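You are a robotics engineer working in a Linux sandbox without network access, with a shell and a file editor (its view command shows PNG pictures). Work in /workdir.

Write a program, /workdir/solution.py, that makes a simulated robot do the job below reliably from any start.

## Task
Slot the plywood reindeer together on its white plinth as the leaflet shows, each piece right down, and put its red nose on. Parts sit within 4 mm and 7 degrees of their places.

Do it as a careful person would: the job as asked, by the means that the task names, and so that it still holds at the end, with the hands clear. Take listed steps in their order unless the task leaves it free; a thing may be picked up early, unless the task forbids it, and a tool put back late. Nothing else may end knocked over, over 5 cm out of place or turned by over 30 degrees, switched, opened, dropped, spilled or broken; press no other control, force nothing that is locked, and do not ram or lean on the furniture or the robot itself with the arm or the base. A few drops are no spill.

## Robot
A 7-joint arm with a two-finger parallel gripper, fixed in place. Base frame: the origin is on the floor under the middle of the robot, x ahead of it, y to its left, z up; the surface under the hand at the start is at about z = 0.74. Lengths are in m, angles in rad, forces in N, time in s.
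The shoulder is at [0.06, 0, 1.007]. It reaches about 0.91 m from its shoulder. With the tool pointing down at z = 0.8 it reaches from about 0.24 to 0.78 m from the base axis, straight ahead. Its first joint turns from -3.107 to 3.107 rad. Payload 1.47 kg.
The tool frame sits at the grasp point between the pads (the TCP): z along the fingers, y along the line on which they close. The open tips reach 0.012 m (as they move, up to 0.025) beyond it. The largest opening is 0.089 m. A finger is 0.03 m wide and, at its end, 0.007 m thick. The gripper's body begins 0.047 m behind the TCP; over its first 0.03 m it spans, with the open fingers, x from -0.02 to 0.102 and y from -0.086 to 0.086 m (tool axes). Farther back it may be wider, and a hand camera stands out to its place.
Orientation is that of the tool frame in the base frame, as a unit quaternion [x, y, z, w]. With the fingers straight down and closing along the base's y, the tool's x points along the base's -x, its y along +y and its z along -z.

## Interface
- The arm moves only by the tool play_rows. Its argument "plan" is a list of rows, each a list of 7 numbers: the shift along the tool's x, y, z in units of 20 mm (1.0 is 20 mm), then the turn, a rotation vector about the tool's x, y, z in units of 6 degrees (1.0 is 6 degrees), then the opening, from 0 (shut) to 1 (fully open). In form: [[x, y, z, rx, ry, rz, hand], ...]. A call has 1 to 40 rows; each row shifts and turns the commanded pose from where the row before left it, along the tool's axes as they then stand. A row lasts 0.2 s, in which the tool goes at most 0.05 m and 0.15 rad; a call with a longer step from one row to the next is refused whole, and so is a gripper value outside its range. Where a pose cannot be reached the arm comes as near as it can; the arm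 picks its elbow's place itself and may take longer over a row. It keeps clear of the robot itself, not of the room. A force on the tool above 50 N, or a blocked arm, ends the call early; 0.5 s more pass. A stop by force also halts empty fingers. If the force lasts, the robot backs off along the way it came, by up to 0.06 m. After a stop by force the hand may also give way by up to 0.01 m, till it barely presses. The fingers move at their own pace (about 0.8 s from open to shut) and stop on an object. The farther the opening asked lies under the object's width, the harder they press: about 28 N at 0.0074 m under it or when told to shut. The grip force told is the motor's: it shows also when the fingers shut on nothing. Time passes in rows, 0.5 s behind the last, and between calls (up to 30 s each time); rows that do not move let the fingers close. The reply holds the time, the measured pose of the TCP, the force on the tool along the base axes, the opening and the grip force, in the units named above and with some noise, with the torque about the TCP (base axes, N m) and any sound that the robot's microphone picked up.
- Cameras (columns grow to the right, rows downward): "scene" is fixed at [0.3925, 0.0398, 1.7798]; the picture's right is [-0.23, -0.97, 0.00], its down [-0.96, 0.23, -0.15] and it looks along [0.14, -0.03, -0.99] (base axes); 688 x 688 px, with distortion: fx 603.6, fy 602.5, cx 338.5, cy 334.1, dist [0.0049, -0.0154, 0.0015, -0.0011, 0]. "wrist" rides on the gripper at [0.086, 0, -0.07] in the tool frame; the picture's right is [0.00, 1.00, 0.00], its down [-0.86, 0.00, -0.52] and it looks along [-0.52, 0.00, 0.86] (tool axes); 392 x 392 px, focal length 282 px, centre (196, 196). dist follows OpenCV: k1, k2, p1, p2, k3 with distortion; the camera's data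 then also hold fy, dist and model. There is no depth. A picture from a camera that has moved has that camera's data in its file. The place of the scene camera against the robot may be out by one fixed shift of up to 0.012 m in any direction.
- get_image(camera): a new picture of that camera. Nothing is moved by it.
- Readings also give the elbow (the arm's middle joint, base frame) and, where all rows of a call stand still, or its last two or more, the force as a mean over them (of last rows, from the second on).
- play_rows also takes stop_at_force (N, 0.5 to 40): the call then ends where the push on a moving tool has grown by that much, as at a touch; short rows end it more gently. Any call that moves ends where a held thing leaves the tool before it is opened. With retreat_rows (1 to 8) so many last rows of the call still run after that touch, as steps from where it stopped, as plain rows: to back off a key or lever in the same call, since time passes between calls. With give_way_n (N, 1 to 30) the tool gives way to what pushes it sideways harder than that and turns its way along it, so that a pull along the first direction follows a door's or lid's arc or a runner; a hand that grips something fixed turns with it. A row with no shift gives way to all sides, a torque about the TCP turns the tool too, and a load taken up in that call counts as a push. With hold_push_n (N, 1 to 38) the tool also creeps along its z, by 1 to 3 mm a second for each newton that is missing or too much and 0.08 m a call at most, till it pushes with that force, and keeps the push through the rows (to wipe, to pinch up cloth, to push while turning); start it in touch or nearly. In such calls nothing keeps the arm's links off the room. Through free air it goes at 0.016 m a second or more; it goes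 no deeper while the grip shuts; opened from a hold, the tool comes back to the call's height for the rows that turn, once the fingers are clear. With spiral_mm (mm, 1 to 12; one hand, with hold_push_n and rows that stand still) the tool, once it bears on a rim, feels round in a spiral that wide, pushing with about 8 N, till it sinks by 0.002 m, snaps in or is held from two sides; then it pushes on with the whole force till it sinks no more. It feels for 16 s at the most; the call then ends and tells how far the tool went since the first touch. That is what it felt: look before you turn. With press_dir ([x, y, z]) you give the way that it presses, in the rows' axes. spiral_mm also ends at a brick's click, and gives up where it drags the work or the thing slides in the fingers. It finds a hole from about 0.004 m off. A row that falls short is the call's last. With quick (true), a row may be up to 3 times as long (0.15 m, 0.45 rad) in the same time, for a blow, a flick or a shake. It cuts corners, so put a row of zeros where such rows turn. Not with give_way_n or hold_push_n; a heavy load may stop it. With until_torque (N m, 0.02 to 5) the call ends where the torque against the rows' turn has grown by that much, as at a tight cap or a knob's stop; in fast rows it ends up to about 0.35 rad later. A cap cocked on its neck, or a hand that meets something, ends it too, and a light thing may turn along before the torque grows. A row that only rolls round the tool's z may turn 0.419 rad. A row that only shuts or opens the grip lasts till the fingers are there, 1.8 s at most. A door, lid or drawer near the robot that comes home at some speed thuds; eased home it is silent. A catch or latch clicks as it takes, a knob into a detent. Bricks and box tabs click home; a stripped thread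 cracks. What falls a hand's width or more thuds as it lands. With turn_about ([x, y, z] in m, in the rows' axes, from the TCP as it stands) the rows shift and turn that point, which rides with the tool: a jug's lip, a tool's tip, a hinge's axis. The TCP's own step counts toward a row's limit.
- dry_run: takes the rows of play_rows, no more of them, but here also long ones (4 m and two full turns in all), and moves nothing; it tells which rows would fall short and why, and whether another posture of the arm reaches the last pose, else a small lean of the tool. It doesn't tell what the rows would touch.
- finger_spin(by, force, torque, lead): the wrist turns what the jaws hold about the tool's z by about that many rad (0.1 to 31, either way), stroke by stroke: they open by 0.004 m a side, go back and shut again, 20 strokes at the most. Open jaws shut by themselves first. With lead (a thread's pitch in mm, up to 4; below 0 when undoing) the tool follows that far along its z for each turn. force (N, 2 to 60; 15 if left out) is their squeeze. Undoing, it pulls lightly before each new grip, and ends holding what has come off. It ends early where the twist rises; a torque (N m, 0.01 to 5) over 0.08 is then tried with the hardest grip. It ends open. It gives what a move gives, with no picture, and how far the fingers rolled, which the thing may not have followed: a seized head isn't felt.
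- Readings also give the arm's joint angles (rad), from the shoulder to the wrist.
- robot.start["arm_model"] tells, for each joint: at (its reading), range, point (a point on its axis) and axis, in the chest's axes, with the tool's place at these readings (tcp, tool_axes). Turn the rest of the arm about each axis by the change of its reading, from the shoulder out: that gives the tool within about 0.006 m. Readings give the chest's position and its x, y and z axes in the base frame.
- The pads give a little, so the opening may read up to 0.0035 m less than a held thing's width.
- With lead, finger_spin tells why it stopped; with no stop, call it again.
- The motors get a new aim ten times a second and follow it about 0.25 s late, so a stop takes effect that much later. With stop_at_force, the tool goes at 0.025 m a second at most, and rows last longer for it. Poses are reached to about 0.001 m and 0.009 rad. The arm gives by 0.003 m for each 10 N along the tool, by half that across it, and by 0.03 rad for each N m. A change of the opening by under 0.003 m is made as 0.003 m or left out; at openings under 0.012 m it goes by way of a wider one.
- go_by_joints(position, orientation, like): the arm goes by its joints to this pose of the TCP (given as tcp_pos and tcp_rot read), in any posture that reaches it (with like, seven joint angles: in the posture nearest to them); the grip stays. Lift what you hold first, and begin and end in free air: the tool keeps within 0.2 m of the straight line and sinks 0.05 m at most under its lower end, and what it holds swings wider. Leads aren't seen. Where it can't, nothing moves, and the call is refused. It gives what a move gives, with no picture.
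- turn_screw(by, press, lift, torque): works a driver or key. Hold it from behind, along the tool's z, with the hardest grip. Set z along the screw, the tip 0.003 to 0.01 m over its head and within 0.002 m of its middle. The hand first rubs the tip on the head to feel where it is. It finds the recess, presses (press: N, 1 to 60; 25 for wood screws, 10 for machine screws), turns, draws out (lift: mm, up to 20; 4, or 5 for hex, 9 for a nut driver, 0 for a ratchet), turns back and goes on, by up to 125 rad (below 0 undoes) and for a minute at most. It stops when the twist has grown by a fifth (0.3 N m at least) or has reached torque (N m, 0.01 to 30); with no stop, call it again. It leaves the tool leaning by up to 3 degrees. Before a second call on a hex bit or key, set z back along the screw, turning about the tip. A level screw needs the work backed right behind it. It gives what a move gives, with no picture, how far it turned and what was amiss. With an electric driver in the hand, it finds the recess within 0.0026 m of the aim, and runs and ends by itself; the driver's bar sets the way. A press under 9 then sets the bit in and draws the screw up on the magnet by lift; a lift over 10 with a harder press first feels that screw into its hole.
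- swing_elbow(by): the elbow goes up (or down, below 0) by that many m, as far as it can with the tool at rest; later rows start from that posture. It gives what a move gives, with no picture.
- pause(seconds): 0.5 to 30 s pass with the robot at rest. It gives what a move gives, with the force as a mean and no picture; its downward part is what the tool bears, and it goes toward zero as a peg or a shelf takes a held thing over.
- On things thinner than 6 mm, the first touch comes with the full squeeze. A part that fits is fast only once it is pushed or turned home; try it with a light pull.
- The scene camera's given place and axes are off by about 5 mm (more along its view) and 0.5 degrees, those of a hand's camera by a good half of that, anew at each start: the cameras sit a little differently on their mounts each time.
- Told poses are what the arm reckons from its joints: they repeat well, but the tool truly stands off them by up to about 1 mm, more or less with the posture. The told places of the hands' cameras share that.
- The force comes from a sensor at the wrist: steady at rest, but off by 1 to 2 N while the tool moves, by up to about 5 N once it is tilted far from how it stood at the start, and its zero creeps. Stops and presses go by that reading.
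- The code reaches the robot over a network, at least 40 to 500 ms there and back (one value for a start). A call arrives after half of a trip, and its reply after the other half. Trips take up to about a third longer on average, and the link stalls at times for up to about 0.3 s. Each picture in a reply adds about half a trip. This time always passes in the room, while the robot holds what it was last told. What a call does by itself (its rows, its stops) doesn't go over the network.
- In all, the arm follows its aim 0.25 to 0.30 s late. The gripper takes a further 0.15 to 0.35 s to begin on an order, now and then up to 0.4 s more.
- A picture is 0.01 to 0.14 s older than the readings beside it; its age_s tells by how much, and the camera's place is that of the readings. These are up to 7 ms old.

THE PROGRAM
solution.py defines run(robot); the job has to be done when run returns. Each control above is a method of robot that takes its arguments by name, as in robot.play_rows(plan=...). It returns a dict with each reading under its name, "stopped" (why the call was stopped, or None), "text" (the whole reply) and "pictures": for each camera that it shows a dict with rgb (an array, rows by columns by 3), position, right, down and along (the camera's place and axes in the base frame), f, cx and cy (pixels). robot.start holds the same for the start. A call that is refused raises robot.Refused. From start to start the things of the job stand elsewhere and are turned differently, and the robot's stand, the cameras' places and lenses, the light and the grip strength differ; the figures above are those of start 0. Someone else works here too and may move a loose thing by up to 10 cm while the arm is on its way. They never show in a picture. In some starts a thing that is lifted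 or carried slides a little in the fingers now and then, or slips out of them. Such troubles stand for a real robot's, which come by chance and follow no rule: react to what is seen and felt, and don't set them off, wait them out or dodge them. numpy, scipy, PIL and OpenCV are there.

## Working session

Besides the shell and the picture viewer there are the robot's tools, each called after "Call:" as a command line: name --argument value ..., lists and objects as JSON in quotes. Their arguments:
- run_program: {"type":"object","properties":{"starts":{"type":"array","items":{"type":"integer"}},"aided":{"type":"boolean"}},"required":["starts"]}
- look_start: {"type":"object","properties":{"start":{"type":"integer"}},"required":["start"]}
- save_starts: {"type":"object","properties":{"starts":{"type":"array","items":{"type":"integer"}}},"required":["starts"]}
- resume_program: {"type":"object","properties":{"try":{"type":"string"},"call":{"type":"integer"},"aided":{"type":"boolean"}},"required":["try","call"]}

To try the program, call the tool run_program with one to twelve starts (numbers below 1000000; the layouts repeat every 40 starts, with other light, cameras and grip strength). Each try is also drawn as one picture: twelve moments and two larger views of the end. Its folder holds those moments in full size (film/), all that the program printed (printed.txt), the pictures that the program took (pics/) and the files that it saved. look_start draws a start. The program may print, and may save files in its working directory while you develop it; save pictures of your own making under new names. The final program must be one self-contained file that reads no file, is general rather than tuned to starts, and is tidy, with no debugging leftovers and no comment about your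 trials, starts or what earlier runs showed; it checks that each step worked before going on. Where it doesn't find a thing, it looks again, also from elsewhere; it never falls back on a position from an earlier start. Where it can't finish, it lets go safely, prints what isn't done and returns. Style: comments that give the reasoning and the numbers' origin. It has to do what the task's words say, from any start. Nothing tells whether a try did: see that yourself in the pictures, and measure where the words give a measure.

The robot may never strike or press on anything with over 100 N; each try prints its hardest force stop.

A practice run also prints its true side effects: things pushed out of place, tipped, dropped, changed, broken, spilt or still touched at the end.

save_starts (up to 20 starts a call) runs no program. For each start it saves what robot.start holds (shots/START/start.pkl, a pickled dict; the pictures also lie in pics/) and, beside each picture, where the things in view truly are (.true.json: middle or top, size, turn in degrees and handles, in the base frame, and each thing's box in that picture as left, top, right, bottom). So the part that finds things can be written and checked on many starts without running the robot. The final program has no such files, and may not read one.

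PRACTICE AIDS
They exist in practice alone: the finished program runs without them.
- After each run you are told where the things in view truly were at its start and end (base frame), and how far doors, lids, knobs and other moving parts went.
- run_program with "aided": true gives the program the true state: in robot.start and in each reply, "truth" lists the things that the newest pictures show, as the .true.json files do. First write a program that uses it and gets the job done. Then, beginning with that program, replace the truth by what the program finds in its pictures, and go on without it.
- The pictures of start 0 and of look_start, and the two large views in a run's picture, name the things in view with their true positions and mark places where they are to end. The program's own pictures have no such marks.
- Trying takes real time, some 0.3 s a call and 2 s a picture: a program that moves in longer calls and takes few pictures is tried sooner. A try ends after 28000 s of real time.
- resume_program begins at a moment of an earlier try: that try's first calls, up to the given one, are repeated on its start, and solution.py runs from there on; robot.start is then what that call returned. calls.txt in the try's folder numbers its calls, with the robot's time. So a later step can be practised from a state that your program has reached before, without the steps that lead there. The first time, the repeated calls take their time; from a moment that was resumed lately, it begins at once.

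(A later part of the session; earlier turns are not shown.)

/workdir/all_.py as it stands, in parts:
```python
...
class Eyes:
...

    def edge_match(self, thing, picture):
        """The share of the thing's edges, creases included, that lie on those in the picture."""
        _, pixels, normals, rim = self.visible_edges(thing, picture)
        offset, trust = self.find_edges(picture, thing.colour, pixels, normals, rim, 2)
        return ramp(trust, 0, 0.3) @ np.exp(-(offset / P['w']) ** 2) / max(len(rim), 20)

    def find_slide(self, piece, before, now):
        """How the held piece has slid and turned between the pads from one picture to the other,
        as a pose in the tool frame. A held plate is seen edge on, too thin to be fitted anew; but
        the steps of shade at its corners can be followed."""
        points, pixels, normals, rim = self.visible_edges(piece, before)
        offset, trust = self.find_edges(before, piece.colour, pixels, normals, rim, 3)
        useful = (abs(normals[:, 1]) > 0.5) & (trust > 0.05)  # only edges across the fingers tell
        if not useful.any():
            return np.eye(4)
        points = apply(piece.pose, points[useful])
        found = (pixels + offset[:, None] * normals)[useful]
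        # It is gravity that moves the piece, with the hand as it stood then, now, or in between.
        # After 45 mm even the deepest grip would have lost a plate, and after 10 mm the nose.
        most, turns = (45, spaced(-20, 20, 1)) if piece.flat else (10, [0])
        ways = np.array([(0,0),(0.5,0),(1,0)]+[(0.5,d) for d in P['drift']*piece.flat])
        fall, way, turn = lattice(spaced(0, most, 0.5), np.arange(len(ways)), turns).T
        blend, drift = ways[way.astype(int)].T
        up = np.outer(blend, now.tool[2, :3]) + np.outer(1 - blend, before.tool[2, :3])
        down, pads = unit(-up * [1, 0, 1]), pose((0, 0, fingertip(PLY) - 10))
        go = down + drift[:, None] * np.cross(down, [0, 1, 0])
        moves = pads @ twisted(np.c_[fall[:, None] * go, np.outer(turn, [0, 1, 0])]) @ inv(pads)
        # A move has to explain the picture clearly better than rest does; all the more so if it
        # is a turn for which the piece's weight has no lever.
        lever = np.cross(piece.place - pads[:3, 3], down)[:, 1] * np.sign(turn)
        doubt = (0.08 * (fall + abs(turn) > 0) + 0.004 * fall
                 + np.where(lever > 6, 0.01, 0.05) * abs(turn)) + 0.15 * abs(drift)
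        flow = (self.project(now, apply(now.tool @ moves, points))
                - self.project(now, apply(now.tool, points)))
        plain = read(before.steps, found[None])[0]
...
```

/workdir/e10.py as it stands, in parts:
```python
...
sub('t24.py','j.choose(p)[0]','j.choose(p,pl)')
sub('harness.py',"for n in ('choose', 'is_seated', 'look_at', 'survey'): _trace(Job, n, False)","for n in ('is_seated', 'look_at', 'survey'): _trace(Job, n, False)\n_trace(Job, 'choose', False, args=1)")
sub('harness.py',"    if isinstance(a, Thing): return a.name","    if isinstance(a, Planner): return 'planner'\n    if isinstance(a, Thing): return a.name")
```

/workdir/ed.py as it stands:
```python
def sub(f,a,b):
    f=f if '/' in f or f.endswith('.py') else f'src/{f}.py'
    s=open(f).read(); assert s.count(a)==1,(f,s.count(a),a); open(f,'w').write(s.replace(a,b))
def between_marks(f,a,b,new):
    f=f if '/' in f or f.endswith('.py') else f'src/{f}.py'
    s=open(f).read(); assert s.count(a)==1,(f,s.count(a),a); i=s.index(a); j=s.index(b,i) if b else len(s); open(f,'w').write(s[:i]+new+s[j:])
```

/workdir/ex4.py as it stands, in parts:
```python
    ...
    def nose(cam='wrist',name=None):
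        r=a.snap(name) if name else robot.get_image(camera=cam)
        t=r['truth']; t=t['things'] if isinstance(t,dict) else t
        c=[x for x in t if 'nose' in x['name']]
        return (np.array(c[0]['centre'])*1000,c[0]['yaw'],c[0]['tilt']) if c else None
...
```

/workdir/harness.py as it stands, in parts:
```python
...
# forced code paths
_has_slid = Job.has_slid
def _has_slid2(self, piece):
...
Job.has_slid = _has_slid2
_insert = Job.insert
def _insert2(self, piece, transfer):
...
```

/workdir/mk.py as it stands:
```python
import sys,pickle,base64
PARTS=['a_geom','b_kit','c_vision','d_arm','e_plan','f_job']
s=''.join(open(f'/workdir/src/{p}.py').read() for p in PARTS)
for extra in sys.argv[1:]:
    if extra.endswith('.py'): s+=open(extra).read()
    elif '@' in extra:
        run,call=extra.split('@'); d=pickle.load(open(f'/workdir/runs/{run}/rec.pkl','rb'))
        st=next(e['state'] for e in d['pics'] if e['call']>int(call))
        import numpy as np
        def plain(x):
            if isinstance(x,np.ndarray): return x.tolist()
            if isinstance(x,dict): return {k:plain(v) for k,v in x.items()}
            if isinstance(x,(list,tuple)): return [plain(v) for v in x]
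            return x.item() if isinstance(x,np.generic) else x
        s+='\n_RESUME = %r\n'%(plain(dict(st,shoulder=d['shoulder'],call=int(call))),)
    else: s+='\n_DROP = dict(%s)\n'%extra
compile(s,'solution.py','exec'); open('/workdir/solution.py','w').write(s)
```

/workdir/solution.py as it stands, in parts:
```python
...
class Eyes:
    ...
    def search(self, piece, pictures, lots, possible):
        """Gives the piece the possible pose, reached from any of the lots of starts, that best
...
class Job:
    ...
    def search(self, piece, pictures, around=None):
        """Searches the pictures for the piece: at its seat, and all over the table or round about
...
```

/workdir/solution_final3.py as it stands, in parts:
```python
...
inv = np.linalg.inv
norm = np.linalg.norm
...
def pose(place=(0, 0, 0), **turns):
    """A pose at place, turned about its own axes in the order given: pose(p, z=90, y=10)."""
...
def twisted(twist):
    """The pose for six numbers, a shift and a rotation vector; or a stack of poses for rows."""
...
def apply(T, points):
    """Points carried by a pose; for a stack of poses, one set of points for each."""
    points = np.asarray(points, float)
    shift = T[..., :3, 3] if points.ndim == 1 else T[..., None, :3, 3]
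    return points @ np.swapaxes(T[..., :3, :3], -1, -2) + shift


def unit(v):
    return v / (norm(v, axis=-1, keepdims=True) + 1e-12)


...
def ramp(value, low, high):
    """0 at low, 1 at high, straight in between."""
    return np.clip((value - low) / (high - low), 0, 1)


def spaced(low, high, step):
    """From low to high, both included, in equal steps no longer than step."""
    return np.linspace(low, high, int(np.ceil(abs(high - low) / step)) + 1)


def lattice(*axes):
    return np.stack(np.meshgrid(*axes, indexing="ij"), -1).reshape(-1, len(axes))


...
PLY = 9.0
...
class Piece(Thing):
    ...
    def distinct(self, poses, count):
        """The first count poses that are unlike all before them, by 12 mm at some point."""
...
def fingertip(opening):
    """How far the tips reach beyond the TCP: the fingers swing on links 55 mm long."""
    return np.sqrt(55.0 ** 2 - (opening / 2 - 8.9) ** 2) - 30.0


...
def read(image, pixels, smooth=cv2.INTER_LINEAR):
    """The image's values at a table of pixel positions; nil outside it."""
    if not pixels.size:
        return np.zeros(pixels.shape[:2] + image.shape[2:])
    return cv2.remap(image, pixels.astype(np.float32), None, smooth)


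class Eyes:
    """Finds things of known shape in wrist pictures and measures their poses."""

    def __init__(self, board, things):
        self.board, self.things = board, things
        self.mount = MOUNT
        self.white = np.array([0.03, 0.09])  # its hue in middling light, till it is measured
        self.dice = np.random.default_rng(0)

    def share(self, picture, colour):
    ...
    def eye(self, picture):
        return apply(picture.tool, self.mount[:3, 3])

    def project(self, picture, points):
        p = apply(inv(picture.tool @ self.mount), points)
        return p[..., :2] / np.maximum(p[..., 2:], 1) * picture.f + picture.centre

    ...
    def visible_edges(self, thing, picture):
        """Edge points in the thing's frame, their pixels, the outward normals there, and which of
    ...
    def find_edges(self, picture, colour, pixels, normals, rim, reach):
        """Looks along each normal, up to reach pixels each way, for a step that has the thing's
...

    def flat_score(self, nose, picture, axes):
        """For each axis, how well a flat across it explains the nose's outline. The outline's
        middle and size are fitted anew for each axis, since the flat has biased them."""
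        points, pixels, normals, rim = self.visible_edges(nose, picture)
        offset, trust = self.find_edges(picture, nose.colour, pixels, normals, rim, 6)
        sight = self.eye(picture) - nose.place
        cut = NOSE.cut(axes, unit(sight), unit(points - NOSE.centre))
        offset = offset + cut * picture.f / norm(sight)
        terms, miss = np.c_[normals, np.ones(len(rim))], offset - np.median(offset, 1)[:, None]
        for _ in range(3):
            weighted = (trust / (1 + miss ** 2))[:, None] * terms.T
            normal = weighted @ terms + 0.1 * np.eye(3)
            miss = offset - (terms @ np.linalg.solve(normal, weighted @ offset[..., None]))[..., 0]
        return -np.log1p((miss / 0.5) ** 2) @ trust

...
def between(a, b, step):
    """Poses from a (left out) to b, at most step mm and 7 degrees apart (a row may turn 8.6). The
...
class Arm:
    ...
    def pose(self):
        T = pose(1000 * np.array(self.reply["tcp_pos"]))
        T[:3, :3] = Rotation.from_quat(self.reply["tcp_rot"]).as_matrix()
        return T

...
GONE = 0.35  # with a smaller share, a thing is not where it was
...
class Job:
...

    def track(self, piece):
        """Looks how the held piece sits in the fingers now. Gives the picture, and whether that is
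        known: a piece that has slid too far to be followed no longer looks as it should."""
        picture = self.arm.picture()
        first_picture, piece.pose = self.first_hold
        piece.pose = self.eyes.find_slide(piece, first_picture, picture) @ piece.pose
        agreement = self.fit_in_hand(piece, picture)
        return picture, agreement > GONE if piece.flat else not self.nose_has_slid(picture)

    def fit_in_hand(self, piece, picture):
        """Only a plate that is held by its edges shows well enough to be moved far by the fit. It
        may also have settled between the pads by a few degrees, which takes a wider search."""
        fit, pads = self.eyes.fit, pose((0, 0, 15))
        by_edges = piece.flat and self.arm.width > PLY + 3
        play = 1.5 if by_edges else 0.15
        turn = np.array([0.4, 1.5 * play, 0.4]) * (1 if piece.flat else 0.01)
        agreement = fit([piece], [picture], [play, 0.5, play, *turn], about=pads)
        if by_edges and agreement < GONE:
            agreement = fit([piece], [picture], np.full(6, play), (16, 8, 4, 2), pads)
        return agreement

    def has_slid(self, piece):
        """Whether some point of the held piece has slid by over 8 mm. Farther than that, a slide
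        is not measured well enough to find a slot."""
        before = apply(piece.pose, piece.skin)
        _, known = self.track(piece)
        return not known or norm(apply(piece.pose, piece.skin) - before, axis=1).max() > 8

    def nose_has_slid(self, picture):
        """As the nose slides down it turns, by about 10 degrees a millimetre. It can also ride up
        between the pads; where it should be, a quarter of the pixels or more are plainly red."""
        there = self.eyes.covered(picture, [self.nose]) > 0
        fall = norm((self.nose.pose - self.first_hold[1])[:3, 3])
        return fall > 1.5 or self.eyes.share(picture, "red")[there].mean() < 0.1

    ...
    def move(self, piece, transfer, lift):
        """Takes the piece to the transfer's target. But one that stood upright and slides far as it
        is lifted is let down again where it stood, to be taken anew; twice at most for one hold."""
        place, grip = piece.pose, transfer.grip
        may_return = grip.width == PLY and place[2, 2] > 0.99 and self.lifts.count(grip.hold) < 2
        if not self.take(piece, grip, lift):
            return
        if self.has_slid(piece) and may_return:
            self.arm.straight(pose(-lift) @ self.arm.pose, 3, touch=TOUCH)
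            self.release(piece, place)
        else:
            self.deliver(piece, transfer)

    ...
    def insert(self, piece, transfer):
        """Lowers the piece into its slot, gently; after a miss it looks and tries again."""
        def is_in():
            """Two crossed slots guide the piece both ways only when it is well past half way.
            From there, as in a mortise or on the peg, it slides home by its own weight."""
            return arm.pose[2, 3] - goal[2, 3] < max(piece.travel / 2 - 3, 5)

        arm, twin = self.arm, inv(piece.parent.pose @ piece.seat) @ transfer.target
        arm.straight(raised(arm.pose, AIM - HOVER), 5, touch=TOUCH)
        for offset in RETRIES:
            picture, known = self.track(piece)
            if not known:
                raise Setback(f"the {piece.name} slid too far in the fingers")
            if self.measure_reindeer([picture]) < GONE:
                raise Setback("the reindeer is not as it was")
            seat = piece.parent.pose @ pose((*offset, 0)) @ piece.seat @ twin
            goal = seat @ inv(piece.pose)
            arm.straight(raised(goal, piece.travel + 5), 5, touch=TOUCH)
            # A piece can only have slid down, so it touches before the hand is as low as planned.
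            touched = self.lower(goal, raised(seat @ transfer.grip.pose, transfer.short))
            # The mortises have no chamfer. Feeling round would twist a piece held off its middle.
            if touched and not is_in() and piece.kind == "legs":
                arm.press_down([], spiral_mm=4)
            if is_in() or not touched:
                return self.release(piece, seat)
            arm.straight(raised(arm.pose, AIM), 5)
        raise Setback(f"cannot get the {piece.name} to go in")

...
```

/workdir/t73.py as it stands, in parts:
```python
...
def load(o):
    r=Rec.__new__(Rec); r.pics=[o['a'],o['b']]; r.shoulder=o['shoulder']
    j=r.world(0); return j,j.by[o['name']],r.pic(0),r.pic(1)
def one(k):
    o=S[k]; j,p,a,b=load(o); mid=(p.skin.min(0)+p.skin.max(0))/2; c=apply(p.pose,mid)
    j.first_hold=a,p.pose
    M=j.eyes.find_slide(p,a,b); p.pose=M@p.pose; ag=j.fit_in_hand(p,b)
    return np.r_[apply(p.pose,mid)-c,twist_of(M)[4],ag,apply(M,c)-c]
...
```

```bash
cd /workdir && python3 - <<'E'
from ed import *
between_marks('c_vision','    def edge_match(self, thing, picture):','    def flat_score','''    def edge_match(self, thing, picture):
        """The share of the thing's edges, creases included, that lie within about a pixel of one
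        in the picture."""
        _, pixels, normals, rim = self.visible_edges(thing, picture)
        offset, trust = self.find_edges(picture, thing.colour, pixels, normals, rim, 2)
        return ramp(trust, 0, 0.3) @ np.exp(-(offset / 0.9) ** 2) / max(len(rim), 20)

    def find_slide(self, piece, before, now):
        """How the held piece has slid and turned between the pads from one picture to the other,
        as a pose in the tool frame. A held plate is seen edge on, too thin to be fitted anew; but
        the steps of shade at its corners can be followed."""
        points, pixels, normals, rim = self.visible_edges(piece, before)
        offset, trust = self.find_edges(before, piece.colour, pixels, normals, rim, 3)
        useful = (abs(normals[:, 1]) > 0.5) & (trust > 0.05)  # only edges across the fingers tell
        if not useful.any():
            return np.eye(4)
        first, (moves, doubt) = piece.pose, possible_slides(piece, before.tool, now.tool)
        points, found = apply(first, points[useful]), (pixels + offset[:, None] * normals)[useful]
        flow = (self.project(now, apply(now.tool @ moves, points))
                - self.project(now, apply(now.tool, points)))
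        plain = read(before.steps, found[None])[0]
        match = np.minimum(read(now.steps, found + flow), 1.1 * plain) @ plain / (plain @ plain)
        scores = match - doubt
        if piece.flat:
            # Few corners show, and an edge behind the plate can pass for one. So rest and the best
            # moves are also judged by the whole outline, whose width tells how far off it is.
            order = np.argsort(-scores)
            for index in {doubt.argmin(), *order[piece.distinct(moves[order] @ first, 20, 3)]}:
                piece.pose = moves[index] @ first
                scores[index] += 2 * self.edge_match(piece, now)
            piece.pose = first
        return moves[scores.argmax()]

''')
sub('c_vision','''class Eyes:
''','''def possible_slides(piece, before, now):
    """How a held piece may slide and turn between the pads while the tool goes from one pose to the
    other: poses in the tool frame, and how unlikely each is."""
    # After 45 mm even the deepest grip would have lost a plate, and after 10 mm the nose.
    most, turns = (45, spaced(-20, 20, 1)) if piece.flat else (10, [0])
    strays = (-0.3, -0.15, 0, 0.15, 0.3) if piece.flat else [0]
    # It is gravity that moves the piece, with the hand as it stood then (blend 0), now (1) or in
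    # between. A plate may also stray from the plumb line, by a share of its fall.
    grid = lattice(spaced(0, most, 0.5), (0, 0.5, 1), strays, turns)
    fall, blend, stray, turn = grid[(grid[:, 1] == 0.5) | (grid[:, 2] == 0)].T
    down = unit(-(np.outer(blend, now[2, :3]) + np.outer(1 - blend, before[2, :3])) * [1, 0, 1])
    shift = fall[:, None] * (down + stray[:, None] * np.cross(down, [0, 1, 0]))
    pads = pose((0, 0, fingertip(PLY) - 10))
    moves = pads @ twisted(np.c_[shift, np.outer(turn, [0, 1, 0])]) @ inv(pads)
    # A move has to explain a picture clearly better than rest does; all the more so if it is a turn
    # for which the piece's weight has no lever.
    lever = np.cross(piece.place - pads[:3, 3], down)[:, 1] * np.sign(turn)
    doubt = 0.08 * (fall + abs(turn) > 0) + 0.004 * fall + 0.15 * abs(stray)
    return moves, doubt + np.where(lever > 6, 0.01, 0.05) * abs(turn)


class Eyes:
''')
between_marks('f_job','    def track(self, piece):','    def fit_in_hand','''    def track(self, piece):
        """Looks how the held piece sits in the fingers now. Gives the picture, and the farthest
        that any point of the piece has slid: infinity, if it no longer looks as it should."""
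        picture = self.arm.picture()
        first_picture, piece.pose = self.first_hold
        before = apply(piece.pose, piece.skin)
        piece.pose = self.eyes.find_slide(piece, first_picture, picture) @ piece.pose
        agreement = self.fit_in_hand(piece, picture)
        if agreement < GONE if piece.flat else self.nose_has_slid(picture):
            return picture, np.inf
        return picture, norm(apply(piece.pose, piece.skin) - before, axis=1).max()

''')
between_marks('f_job','    def has_slid(self, piece):','    def nose_has_slid','')
sub('f_job','''        if self.has_slid(piece) and may_return:
''','''        _, slide = self.track(piece)
        if slide > 8 and may_return:  # half of a shallow grip's depth is gone
''')
sub('f_job','''            picture, known = self.track(piece)
            if not known:
''','''            picture, slide = self.track(piece)
            # A slide of over 18 mm may be misjudged by half of that. Over the plinth such a miss is
            # felt, but a piece could pass beside the body without a touch.
            if slide == np.inf or (slide > 18 and piece.parent is self.body):
''')
s=open('harness.py').read()
i=s.index('_has_slid = Job.has_slid'); j=s.index('_insert = Job.insert')
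open('harness.py','w').write(s[:i]+s[j:])
E
grep -n "track(" src/*.py; python3 mk.py && python3 lint.py; awk 'length>100' solution.py; cp solution_final3.py solution.py
export OMP_NUM_THREADS=1 OPENBLAS_NUM_THREADS=1; time python3 t73.py v3; python3 -c "
import numpy as np; a,b=np.load('v2.npy'),np.load('v3.npy'); print((abs(a-b).max(1)>0.2).sum())"
```

```text
src/f_job.py:270:    def track(self, piece):
src/f_job.py:383:        _, slide = self.track(piece)
src/f_job.py:408:            picture, slide = self.track(piece)
src/f_job.py:429:        self.track(piece)
src/f_job.py:452:        self.track(piece)
missing attr Piece middle 418
antlers       still 1/145  moved 6/8  >6: 6
antlers-edge  still 0/20  moved 0/2  >6: 0
body          still 1/175  moved 1/19  >6: 0
body-edge     still 0/14  moved 0/6  >6: 0
ears          still 2/258  moved 4/14  >6: 4
ears-edge     still 0/37  moved 0/8  >6: 0
legs          still 1/310  moved 7/25  >6: 4
legs-edge     still 0/43  moved 2/9  >6: 2
saddle        still 0/131  moved 1/15  >6: 1
saddle-edge   still 0/45  moved 0/0  >6: 0
total 26 17
0
real	4m39.906s
user	8m44.956s
sys	0m20.152s
```

```bash
cd /workdir && python3 mk.py "all=0.08" harness.py
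```

```text
(no output)
```

Call:
run_program --starts '[331,334,320,205,355,352,27,22,17,38]' --aided true

```text
start 331: the program ran to its end; ended at 455 s after 260 calls; force stops 0; side effects: none; picture: runs/057_start331/film.png
truly, at the start (base frame, m): pair of reindeer legs middle [0.567, 0.235, 0.8], turned -90.0 degrees; pair of reindeer legs middle [0.567, 0.175, 0.8], turned -90.0 degrees; reindeer body middle [0.697, 0.162, 0.812], turned -90.0 degrees; reindeer saddle middle [0.567, -0.345, 0.772], turned -90.0 degrees; reindeer ears middle [0.567, -0.41, 0.764], turned -90.0 degrees; reindeer antlers middle [0.567, -0.28, 0.794], turned -90.0 degrees; reindeer nose middle [0.687, -0.315, 0.766], turned -90.0 degrees
truly, at the end (base frame, m): pair of reindeer legs middle [0.582, -0.045, 0.814], turned -90.0 degrees; pair of reindeer legs middle [0.582, -0.135, 0.814], turned -90.0 degrees; reindeer body middle [0.582, -0.113, 0.884], turned -90.0 degrees; reindeer saddle middle [0.582, -0.082, 0.865], turned -90.0 degrees; reindeer ears middle [0.582, -0.149, 0.94], turned -90.0 degrees; reindeer antlers middle [0.583, -0.174, 0.967], turned -90.0 degrees; reindeer nose middle [0.583, -0.213, 0.934], turned -147.0 degrees; reindeer plinth middle [0.582, -0.09, 0.762], turned -90.0 degrees
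The reindeer is finished.

start 334: the program ran to its end; ended at 505 s after 260 calls; force stops 0; side effects: none; picture: runs/057_start334/film.png
truly, at the start (base frame, m): pair of reindeer legs middle [0.567, 0.235, 0.8], turned -90.0 degrees; pair of reindeer legs middle [0.567, 0.175, 0.8], turned -90.0 degrees; reindeer body middle [0.697, 0.162, 0.812], turned -90.0 degrees; reindeer saddle middle [0.567, -0.345, 0.772], turned -90.0 degrees; reindeer ears middle [0.567, -0.41, 0.764], turned -90.0 degrees; reindeer antlers middle [0.567, -0.28, 0.794], turned -90.0 degrees; reindeer nose middle [0.687, -0.315, 0.766], turned -90.0 degrees; reindeer plinth middle [0.582, -0.09, 0.762], turned -90.0 degrees; reindeer work board middle [0.637, -0.09, 0.752], turned -90.0 degrees
truly, at the end (base frame, m): pair of reindeer legs middle [0.582, -0.045, 0.814], turned -90.0 degrees; pair of reindeer legs middle [0.582, -0.135, 0.814], turned -90.0 degrees; reindeer body middle [0.582, -0.113, 0.884], turned -90.0 degrees; reindeer saddle middle [0.582, -0.082, 0.865], turned -91.0 degrees; reindeer ears middle [0.582, -0.15, 0.94], turned -90.0 degrees; reindeer antlers middle [0.581, -0.175, 0.967], turned -90.0 degrees; reindeer nose middle [0.582, -0.213, 0.934], turned -147.0 degrees; reindeer plinth middle [0.582, -0.09, 0.762], turned -90.0 degrees
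The reindeer is finished.

start 320: the program ran to its end; ended at 480 s after 281 calls; force stops 0; side effects: none; picture: runs/057_start320/film.png
truly, at the start (base frame, m): pair of reindeer legs middle [0.567, 0.335, 0.8], turned -90.0 degrees; pair of reindeer legs middle [0.567, 0.275, 0.8], turned -90.0 degrees; reindeer body middle [0.697, 0.262, 0.812], turned -90.0 degrees; reindeer saddle middle [0.567, -0.245, 0.772], turned -90.0 degrees; reindeer ears middle [0.567, -0.31, 0.764], turned -90.0 degrees; reindeer antlers middle [0.567, -0.18, 0.794], turned -90.0 degrees; reindeer nose middle [0.687, -0.215, 0.766], turned -90.0 degrees; reindeer plinth middle [0.582, 0.01, 0.762], turned -90.0 degrees; reindeer work board middle [0.637, 0.01, 0.752], turned -90.0 degrees
truly, at the end (base frame, m): pair of reindeer legs middle [0.582, -0.035, 0.814], turned -90.0 degrees; pair of reindeer legs middle [0.582, 0.055, 0.814], turned -90.0 degrees; reindeer body middle [0.583, -0.013, 0.884], turned -90.0 degrees; reindeer saddle middle [0.583, 0.018, 0.865], turned -90.0 degrees; reindeer ears middle [0.583, -0.05, 0.94], turned -90.0 degrees; reindeer antlers middle [0.582, -0.074, 0.967], turned -90.0 degrees; reindeer nose middle [0.583, -0.113, 0.934], turned -154.0 degrees; reindeer plinth middle [0.582, 0.01, 0.762], turned -90.0 degrees; reindeer work board middle [0.637, 0.01, 0.752], turned -90.0 degrees
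The reindeer is finished.

start 205: the program ran to its end; ended at 905 s after 482 calls; force stops 0; side effects: none; picture: runs/057_start205/film.png
truly, at the start (base frame, m): pair of reindeer legs middle [0.567, 0.385, 0.8], turned -90.0 degrees; pair of reindeer legs middle [0.567, 0.325, 0.8], turned -90.0 degrees; reindeer body middle [0.697, 0.312, 0.812], turned -90.0 degrees; reindeer saddle middle [0.567, -0.195, 0.772], turned -90.0 degrees; reindeer ears middle [0.567, -0.26, 0.764], turned -90.0 degrees; reindeer antlers middle [0.567, -0.13, 0.794], turned -90.0 degrees; reindeer nose middle [0.687, -0.165, 0.766], turned -90.0 degrees; reindeer plinth middle [0.582, 0.06, 0.762], turned -90.0 degrees; reindeer work board middle [0.637, 0.06, 0.752], turned -90.0 degrees
truly, at the end (base frame, m): pair of reindeer legs middle [0.582, 0.105, 0.814], turned -90.0 degrees; pair of reindeer legs middle [0.582, 0.015, 0.814], turned -90.0 degrees; reindeer body middle [0.582, 0.038, 0.884], turned -91.0 degrees; reindeer saddle middle [0.583, 0.068, 0.865], turned -91.0 degrees; reindeer ears middle [0.582, 0.001, 0.94], turned -91.0 degrees; reindeer antlers middle [0.581, -0.024, 0.967], turned -90.0 degrees; reindeer nose middle [0.581, -0.062, 0.934], turned -146.0 degrees; reindeer plinth middle [0.582, 0.06, 0.762], turned -90.0 degrees; reindeer work board middle [0.637, 0.06, 0.752], turned -90.0 degrees
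Setback: forced drop of front legs at 0.34
Setback: forced drop of hind legs at 0.00
Setback: the piece slipped out of the fingers
Setback: the piece slipped out of the fingers
Setback: the piece slipped out of the fingers
The reindeer is finished.

start 355: the program ran to its end; ended at 614 s after 305 calls; force stops 0; side effects: none; picture: runs/057_start355/film.png
truly, at the start (base frame, m): pair of reindeer legs middle [0.567, 0.335, 0.8], turned -90.0 degrees; pair of reindeer legs middle [0.567, 0.275, 0.8], turned -90.0 degrees; reindeer body middle [0.697, 0.262, 0.812], turned -90.0 degrees; reindeer saddle middle [0.567, -0.245, 0.772], turned -90.0 degrees; reindeer ears middle [0.567, -0.31, 0.764], turned -90.0 degrees; reindeer antlers middle [0.567, -0.18, 0.794], turned -90.0 degrees; reindeer nose middle [0.687, -0.215, 0.766], turned -90.0 degrees; reindeer plinth middle [0.582, 0.01, 0.762], turned -90.0 degrees; reindeer work board middle [0.637, 0.01, 0.752], turned -90.0 degrees
truly, at the end (base frame, m): pair of reindeer legs middle [0.581, 0.055, 0.814], turned -90.0 degrees; pair of reindeer legs middle [0.581, -0.035, 0.814], turned -90.0 degrees; reindeer body middle [0.581, -0.013, 0.884], turned -90.0 degrees; reindeer saddle middle [0.581, 0.018, 0.865], turned -90.0 degrees; reindeer ears middle [0.581, -0.05, 0.94], turned -90.0 degrees; reindeer antlers middle [0.581, -0.074, 0.967], turned -90.0 degrees; reindeer nose middle [0.581, -0.113, 0.934], turned -148.0 degrees; reindeer plinth middle [0.581, 0.01, 0.762], turned -90.0 degrees; reindeer work board middle [0.637, 0.01, 0.752], turned -90.0 degrees
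Setback: forced drop of ears at 0.22
The reindeer is finished.

start 352: the program ran to its end; ended at 735 s after 334 calls; force stops 0; side effects: none; picture: runs/057_start352/film.png
truly, at the start (base frame, m): pair of reindeer legs middle [0.567, 0.335, 0.8], turned -90.0 degrees; pair of reindeer legs middle [0.567, 0.275, 0.8], turned -90.0 degrees; reindeer body middle [0.697, 0.262, 0.812], turned -90.0 degrees; reindeer saddle middle [0.567, -0.245, 0.772], turned -90.0 degrees; reindeer ears middle [0.567, -0.31, 0.764], turned -90.0 degrees; reindeer antlers middle [0.567, -0.18, 0.794], turned -90.0 degrees; reindeer nose middle [0.687, -0.215, 0.766], turned -90.0 degrees; reindeer plinth middle [0.582, 0.01, 0.762], turned -90.0 degrees
truly, at the end (base frame, m): reindeer body middle [0.583, -0.014, 0.884], turned -90.0 degrees; reindeer ears middle [0.583, -0.051, 0.94], turned -90.0 degrees; reindeer antlers middle [0.583, -0.075, 0.967], turned -90.0 degrees; reindeer nose middle [0.583, -0.114, 0.934], turned -153.0 degrees; reindeer plinth middle [0.583, 0.009, 0.762], turned -90.0 degrees; reindeer work board middle [0.637, 0.01, 0.752], turned -90.0 degrees
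Setback: the piece slipped out of the fingers
The reindeer is finished.

start 27: the program ran to its end; ended at 601 s after 309 calls; force stops 0; side effects: none; picture: runs/057_start27/film.png
truly, at the start (base frame, m): pair of reindeer legs middle [0.617, 0.335, 0.8], turned -90.0 degrees; pair of reindeer legs middle [0.617, 0.275, 0.8], turned -90.0 degrees; reindeer body middle [0.747, 0.262, 0.812], turned -90.0 degrees; reindeer saddle middle [0.617, -0.245, 0.772], turned -90.0 degrees; reindeer ears middle [0.617, -0.31, 0.764], turned -90.0 degrees; reindeer antlers middle [0.617, -0.18, 0.794], turned -90.0 degrees; reindeer nose middle [0.737, -0.215, 0.766], turned -90.0 degrees; reindeer plinth middle [0.632, 0.01, 0.762], turned -90.0 degrees; reindeer work board middle [0.687, 0.01, 0.752], turned -90.0 degrees
truly, at the end (base frame, m): pair of reindeer legs middle [0.631, 0.055, 0.814], turned -90.0 degrees; pair of reindeer legs middle [0.632, -0.035, 0.814], turned -90.0 degrees; reindeer body middle [0.632, -0.013, 0.884], turned -89.0 degrees; reindeer saddle middle [0.632, 0.018, 0.865], turned -90.0 degrees; reindeer ears middle [0.632, -0.05, 0.94], turned -89.0 degrees; reindeer antlers middle [0.633, -0.074, 0.967], turned -93.0 degrees; reindeer nose middle [0.634, -0.113, 0.934], turned 4.0 degrees; reindeer plinth middle [0.632, 0.01, 0.762], turned -90.0 degrees
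Setback: forced drop of saddle at 0.16
The reindeer is finished.

start 22: the program ran to its end; ended at 741 s after 449 calls; force stops 0; side effects: none; picture: runs/057_start22/film.png
truly, at the start (base frame, m): pair of reindeer legs middle [0.617, 0.385, 0.8], turned -90.0 degrees; pair of reindeer legs middle [0.617, 0.325, 0.8], turned -90.0 degrees; reindeer body middle [0.747, 0.312, 0.812], turned -90.0 degrees; reindeer saddle middle [0.617, -0.195, 0.772], turned -90.0 degrees; reindeer ears middle [0.617, -0.26, 0.764], turned -90.0 degrees; reindeer antlers middle [0.617, -0.13, 0.794], turned -90.0 degrees; reindeer nose middle [0.737, -0.165, 0.766], turned -90.0 degrees
truly, at the end (base frame, m): pair of reindeer legs middle [0.632, 0.104, 0.814], turned -90.0 degrees; pair of reindeer legs middle [0.633, 0.014, 0.814], turned -90.0 degrees; reindeer body middle [0.632, 0.036, 0.884], turned -89.0 degrees; reindeer saddle middle [0.632, 0.067, 0.865], turned 91.0 degrees; reindeer ears middle [0.633, -0.001, 0.94], turned -89.0 degrees; reindeer antlers middle [0.633, -0.025, 0.967], turned -89.0 degrees; reindeer nose middle [0.633, -0.063, 0.934], turned -146.0 degrees; reindeer plinth middle [0.632, 0.059, 0.762], turned -90.0 degrees
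Setback: forced drop of front legs at 0.51
Setback: the piece slipped out of the fingers
Setback: the piece slipped out of the fingers
The reindeer is finished.

start 17: the program ran to its end; ended at 602 s after 305 calls; force stops 0; side effects: none; picture: runs/057_start17/film.png
truly, at the start (base frame, m): pair of reindeer legs middle [0.567, 0.335, 0.8], turned -90.0 degrees; pair of reindeer legs middle [0.567, 0.275, 0.8], turned -90.0 degrees; reindeer body middle [0.697, 0.262, 0.812], turned -90.0 degrees; reindeer saddle middle [0.567, -0.245, 0.772], turned -90.0 degrees; reindeer ears middle [0.567, -0.31, 0.764], turned -90.0 degrees; reindeer antlers middle [0.567, -0.18, 0.794], turned -90.0 degrees; reindeer nose middle [0.687, -0.215, 0.766], turned -90.0 degrees
truly, at the end (base frame, m): pair of reindeer legs middle [0.583, 0.056, 0.814], turned -90.0 degrees; pair of reindeer legs middle [0.582, -0.034, 0.814], turned -90.0 degrees; reindeer body middle [0.582, -0.012, 0.884], turned -90.0 degrees; reindeer ears middle [0.582, -0.049, 0.94], turned 90.0 degrees; reindeer antlers middle [0.583, -0.074, 0.967], turned -90.0 degrees; reindeer nose middle [0.582, -0.112, 0.934], turned -156.0 degrees; reindeer plinth middle [0.583, 0.011, 0.762], turned -91.0 degrees; reindeer work board middle [0.637, 0.01, 0.752], turned -90.0 degrees
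Setback: the piece slipped out of the fingers
The reindeer is finished.

start 38: the program ran to its end; ended at 439 s after 260 calls; force stops 0; side effects: none; picture: runs/057_start38/film.png
truly, at the start (base frame, m): pair of reindeer legs middle [0.567, 0.335, 0.8], turned -90.0 degrees; pair of reindeer legs middle [0.567, 0.275, 0.8], turned -90.0 degrees; reindeer body middle [0.697, 0.262, 0.812], turned -90.0 degrees; reindeer saddle middle [0.567, -0.245, 0.772], turned -90.0 degrees; reindeer ears middle [0.567, -0.31, 0.764], turned -90.0 degrees; reindeer antlers middle [0.567, -0.18, 0.794], turned -90.0 degrees; reindeer nose middle [0.687, -0.215, 0.766], turned -90.0 degrees; reindeer plinth middle [0.582, 0.01, 0.762], turned -90.0 degrees; reindeer work board middle [0.637, 0.01, 0.752], turned -90.0 degrees
truly, at the end (base frame, m): pair of reindeer legs middle [0.582, 0.055, 0.814], turned -90.0 degrees; pair of reindeer legs middle [0.582, -0.035, 0.814], turned -90.0 degrees; reindeer body middle [0.582, -0.013, 0.884], turned -90.0 degrees; reindeer saddle middle [0.582, 0.018, 0.865], turned -90.0 degrees; reindeer ears middle [0.582, -0.05, 0.94], turned -90.0 degrees; reindeer antlers middle [0.582, -0.074, 0.967], turned -90.0 degrees; reindeer nose middle [0.582, -0.113, 0.934], turned -149.0 degrees; reindeer plinth middle [0.582, 0.01, 0.762], turned -90.0 degrees; reindeer work board middle [0.637, 0.01, 0.752], turned -90.0 degrees
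The reindeer is finished.
```

```bash
cd /workdir && python3 mk.py && python3 lint.py; awk 'length>100' solution.py; grep -c -i -E "harness|pickle|_DROP" solution.py; rm -rf src_bak11; cp -r src src_bak11; cp solution.py solution_final4.py; python3 - <<'E'
import re,glob,numpy as np
n=0
for f in sorted(glob.glob('runs/057_*/log.txt')):
    for l in open(f):
        m=re.search(r'track\(([a-z ]+)\) -> \[#\d+ (\S+)\].*err\[([^\]]+)\]',l)
        if not m: 
            if 'press_down' in l or 'put_aside' in l: print(f[5:17],l.strip()[:150])
            continue
        n+=1; e=np.array(m.group(3).split(),float); s=float(m.group(2))
        if s>2.5 or np.linalg.norm(e)>3: print(f[5:17],m.group(1),'slide',s,'err',e)
print(n,'looks')
E
```

```text
missing attr Piece middle 418
0
057_start17/ 172.3 c79   press_down(, spiral_mm=4) -> None  [583.6  57.  832.2][-6.2, 0.3, 7.5]
057_start17/ antlers slide 2.78 err [0.4 0.2 1.3]
057_start205 front legs slide 2.68 err [0.1 0.1 0.1]
057_start205 174.3 c92   press_down(, spiral_mm=4) -> None  [582.5  32.4 851. ][0.3, -0.3, 0.6]
057_start205 320.3 c170  press_down(, spiral_mm=4) -> None  [582.1 103.7 832.8][-0.2, 0.0, 0.6]
057_start205 antlers slide 5.52 err [ 0.2 -0.3  1.6]
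057_start22/ front legs slide 3.35 err [0.3 1.6 0.8]
057_start22/ saddle slide 13.1 err [ 1.4 -0.3  2.6]
057_start22/ saddle slide 3.03 err [-0.1  1.7  1.7]
057_start22/ antlers slide 2.77 err [0.1 0.3 2.2]
057_start320 front legs slide 13.13 err [ 0.6 -0.5  2.2]
057_start320 ears slide 6.73 err [ 0.1 -0.1  0.8]
057_start352 120.5 c47   press_down(, spiral_mm=4) -> None  [582.3 -32.6 832.4][0.0, -5.4, 4.1]
057_start352 hind legs slide 3.52 err [0.1 0.3 1.6]
057_start352 203.6 c80   press_down(, spiral_mm=4) -> None  [583.4  52.9 837.4][2.7, 1.5, 3.4]
057_start352 body slide 5.33 err [ 0.2 -0.6  0.6]
057_start352 saddle slide 2.57 err [-0.4 -0.2 -0.1]
057_start352 saddle slide 3.19 err [-0.   1.6  0.3]
057_start352 ears slide 4.74 err [0.4 0.1 0.9]
057_start355 hind legs slide 4.82 err [ 1.2 -0.7  2.6]
057_start38/ front legs slide 6.19 err [ 0.2 -0.2  0.9]
159 looks
```

```bash
cd /workdir && for s in 17 205 352; do echo == $s; grep -B7 -A5 press_down runs/057_start$s/log.txt | grep -v '!stopped' | cut -c1-200; done
```

```text
== 17
 150.1 c75   guarded False off [ 0.4  0.  -0.3] [ 0.   0.4 -0.1]
 150.1 c76    fit hind legs [#19] 0.96 moved[ 0. -0.  0.  0. -0.  0.]
 150.1 c76   track(hind legs) -> [#19 0.12]  slid[ 0. -0.  0.] [ 0. -0.  0.] hind legs*: [581.6  55.2 834.6] yaw0.2 tilt0.3 err[-0.4  0.2  0.6] T:yaw-90.0 tilt0
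 150.1 c76   fit plinth+ [#19] 0.96 moved[ 0.7  0.   0.3  0.  -0.  -0.1]
 152.5 c77   guarded False off [ 0.2 -0.1  0.5] [ 0.1 -0.2  0.2]
 154.3 c78   guarded True off [0.2 0.  7.9] [-0.6  0.6  0. ]
 172.3 c79   press_down(, spiral_mm=4) -> None  [583.6  57.  832.2][-6.2, 0.3, 7.5]
 172.3 c79   release(hind legs, [582.3  55.4 763.7] spin48 lean180)
 174.4 c80    grip(18.20) -> None  18.5
 177.2 c81  locate(hind legs)
 183.5 c84    grip(88.80) -> None  88.4
 190.0 c88   look_at(hind legs, 2) -> [#20 #21]  
== 205
 163.9 c89    fit front legs [#22] 0.88 moved[ 1.   0.1 -0.2 -2.1 -0.   0. ]
 163.9 c89   track(front legs) -> [#22 2.68]  slid[ 1.   0.1 -0.2] [-2.1 -0.   0. ] front legs*: [583.1  14.1 834.1] yaw-0.5 tilt1.3 err[0.1 0.1 0.1] T:yaw-90.0 tilt0
 163.9 c89   fit plinth [#22] 1.00 moved[-0.2  0.2  0.5  0.   0.1  0.2]
 166.4 c90   guarded False off [0.  0.2 0. ] [ 0.2 -0.1 -0.2]
 168.1 c91   guarded True off [ 0.   0.2 13.7] [0.2 0.  0.5]
 174.3 c92   press_down(, spiral_mm=4) -> None  [582.5  32.4 851. ][0.3, -0.3, 0.6]
 174.3 c92   release(front legs, [582.2  14.8 763.2] spin44 lean180)
 175.8 c93    grip(68.20) -> None  67.9
 178.0 c94  locate(front legs)
 181.8 c97    grip(88.80) -> None  88.7
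 189.6 c101  look_at(front legs, 2) -> [#23 #24]  
--
 312.8 c167   fit hind legs [#41] 0.86 moved[ 0.   0.1  0.  -0.  -0.  -0. ]
 312.8 c167  track(hind legs) -> [#41 0.12]  slid[0.  0.1 0. ] [-0. -0. -0.] hind legs*: [582.8 103.9 837.8] yaw-0.4 tilt0.3 err[-0.2 -1.1 -0.2] T:yaw-90.0 tilt0
 312.8 c167  fit plinth+ [#41] 0.96 moved[-0.4 -0.4 -0.3  0.  -0.   0. ]
 315.2 c168  guarded False off [ 0.   0.2 -0. ] [ 0.  -0.2  0.1]
 317.2 c169  guarded True off [0.4 0.3 7.7] [0.  0.1 0.3]
 320.3 c170  press_down(, spiral_mm=4) -> None  [582.1 103.7 832.8][-0.2, 0.0, 0.6]
 320.3 c170  release(hind legs, [583.  103.9 764.7] spin-29 lean180)
 321.8 c171   grip(17.70) -> None  18.3
 324.6 c172 locate(hind legs)
 330.9 c175   grip(88.80) -> None  88.7
 337.3 c179  look_at(hind legs, 2) -> [#42 #43]  
== 352
  97.7 c43   guarded False off [ 0.4  0.  -0.7] [ 0.   0.3 -0.3]
  97.7 c44    fit front legs [#11] 0.94 moved[-0.  -0.  -0.   0.1 -0.1 -0. ]
  97.7 c44   track(front legs) -> [#11 0.16]  slid[-0. -0. -0.] [ 0.1 -0.1 -0. ] front legs*: [584.  -37.2 834.5] yaw-179.8 tilt0.4 err[ 0.  -0.2 -0.5] T:yaw-90.0 tilt1
  97.7 c44   fit plinth [#11] 0.90 moved[ 0.1  2.  -0.2  0.   0.   0.1]
 100.3 c45   guarded False off [-0.4  0.1  0.3] [ 0.2  0.3 -0.4]
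 102.3 c46   guarded True off [-0.1  0.1  8.5] [-0.2  0.2 -0.3]
 120.5 c47   press_down(, spiral_mm=4) -> None  [582.3 -32.6 832.4][0.0, -5.4, 4.1]
 120.5 c47   release(front legs, [583.1 -35.2 763.5] spin-17 lean180)
 122.7 c48    grip(17.90) -> None  18.5
 125.7 c49  locate(front legs)
 132.1 c52    grip(88.80) -> None  88.8
 139.4 c56   look_at(front legs, 2) -> [#12 #13]  
--
 180.9 c76   guarded False off [ 0.2 -0.3 -0.7] [-0.2  0.2  0. ]
 180.9 c77    fit hind legs [#19] 0.89 moved[ 0.  -0.  -0.   0.2  0.   0. ]
 180.9 c77   track(hind legs) -> [#19 3.52]  slid[ 0.  -0.   3.5] [0.2 0.  0. ] hind legs*: [580.1  55.3 832.6] yaw0.4 tilt0.3 err[0.1 0.3 1.6] T:yaw-90.0 tilt1
 180.9 c77   fit plinth+ [#19] 0.98 moved[ 0.7 -0.   0.4  0.1 -0.  -0.1]
 183.5 c78   guarded False off [-0.7  0.2  0.1] [-0.1  0.2  0.1]
 185.4 c79   guarded True off [ 0.1  0.4 13.1] [-0.2  0.2  0. ]
 203.6 c80   press_down(, spiral_mm=4) -> None  [583.4  52.9 837.4][2.7, 1.5, 3.4]
 203.6 c80   release(hind legs, [581.7  55.3 763.6] spin123 lean180)
 205.6 c81    grip(18.20) -> None  18.5
 208.6 c82  locate(hind legs)
 215.2 c85    grip(88.80) -> None  88.8
 222.2 c89   look_at(hind legs, 2) -> [#20 #21]  
```

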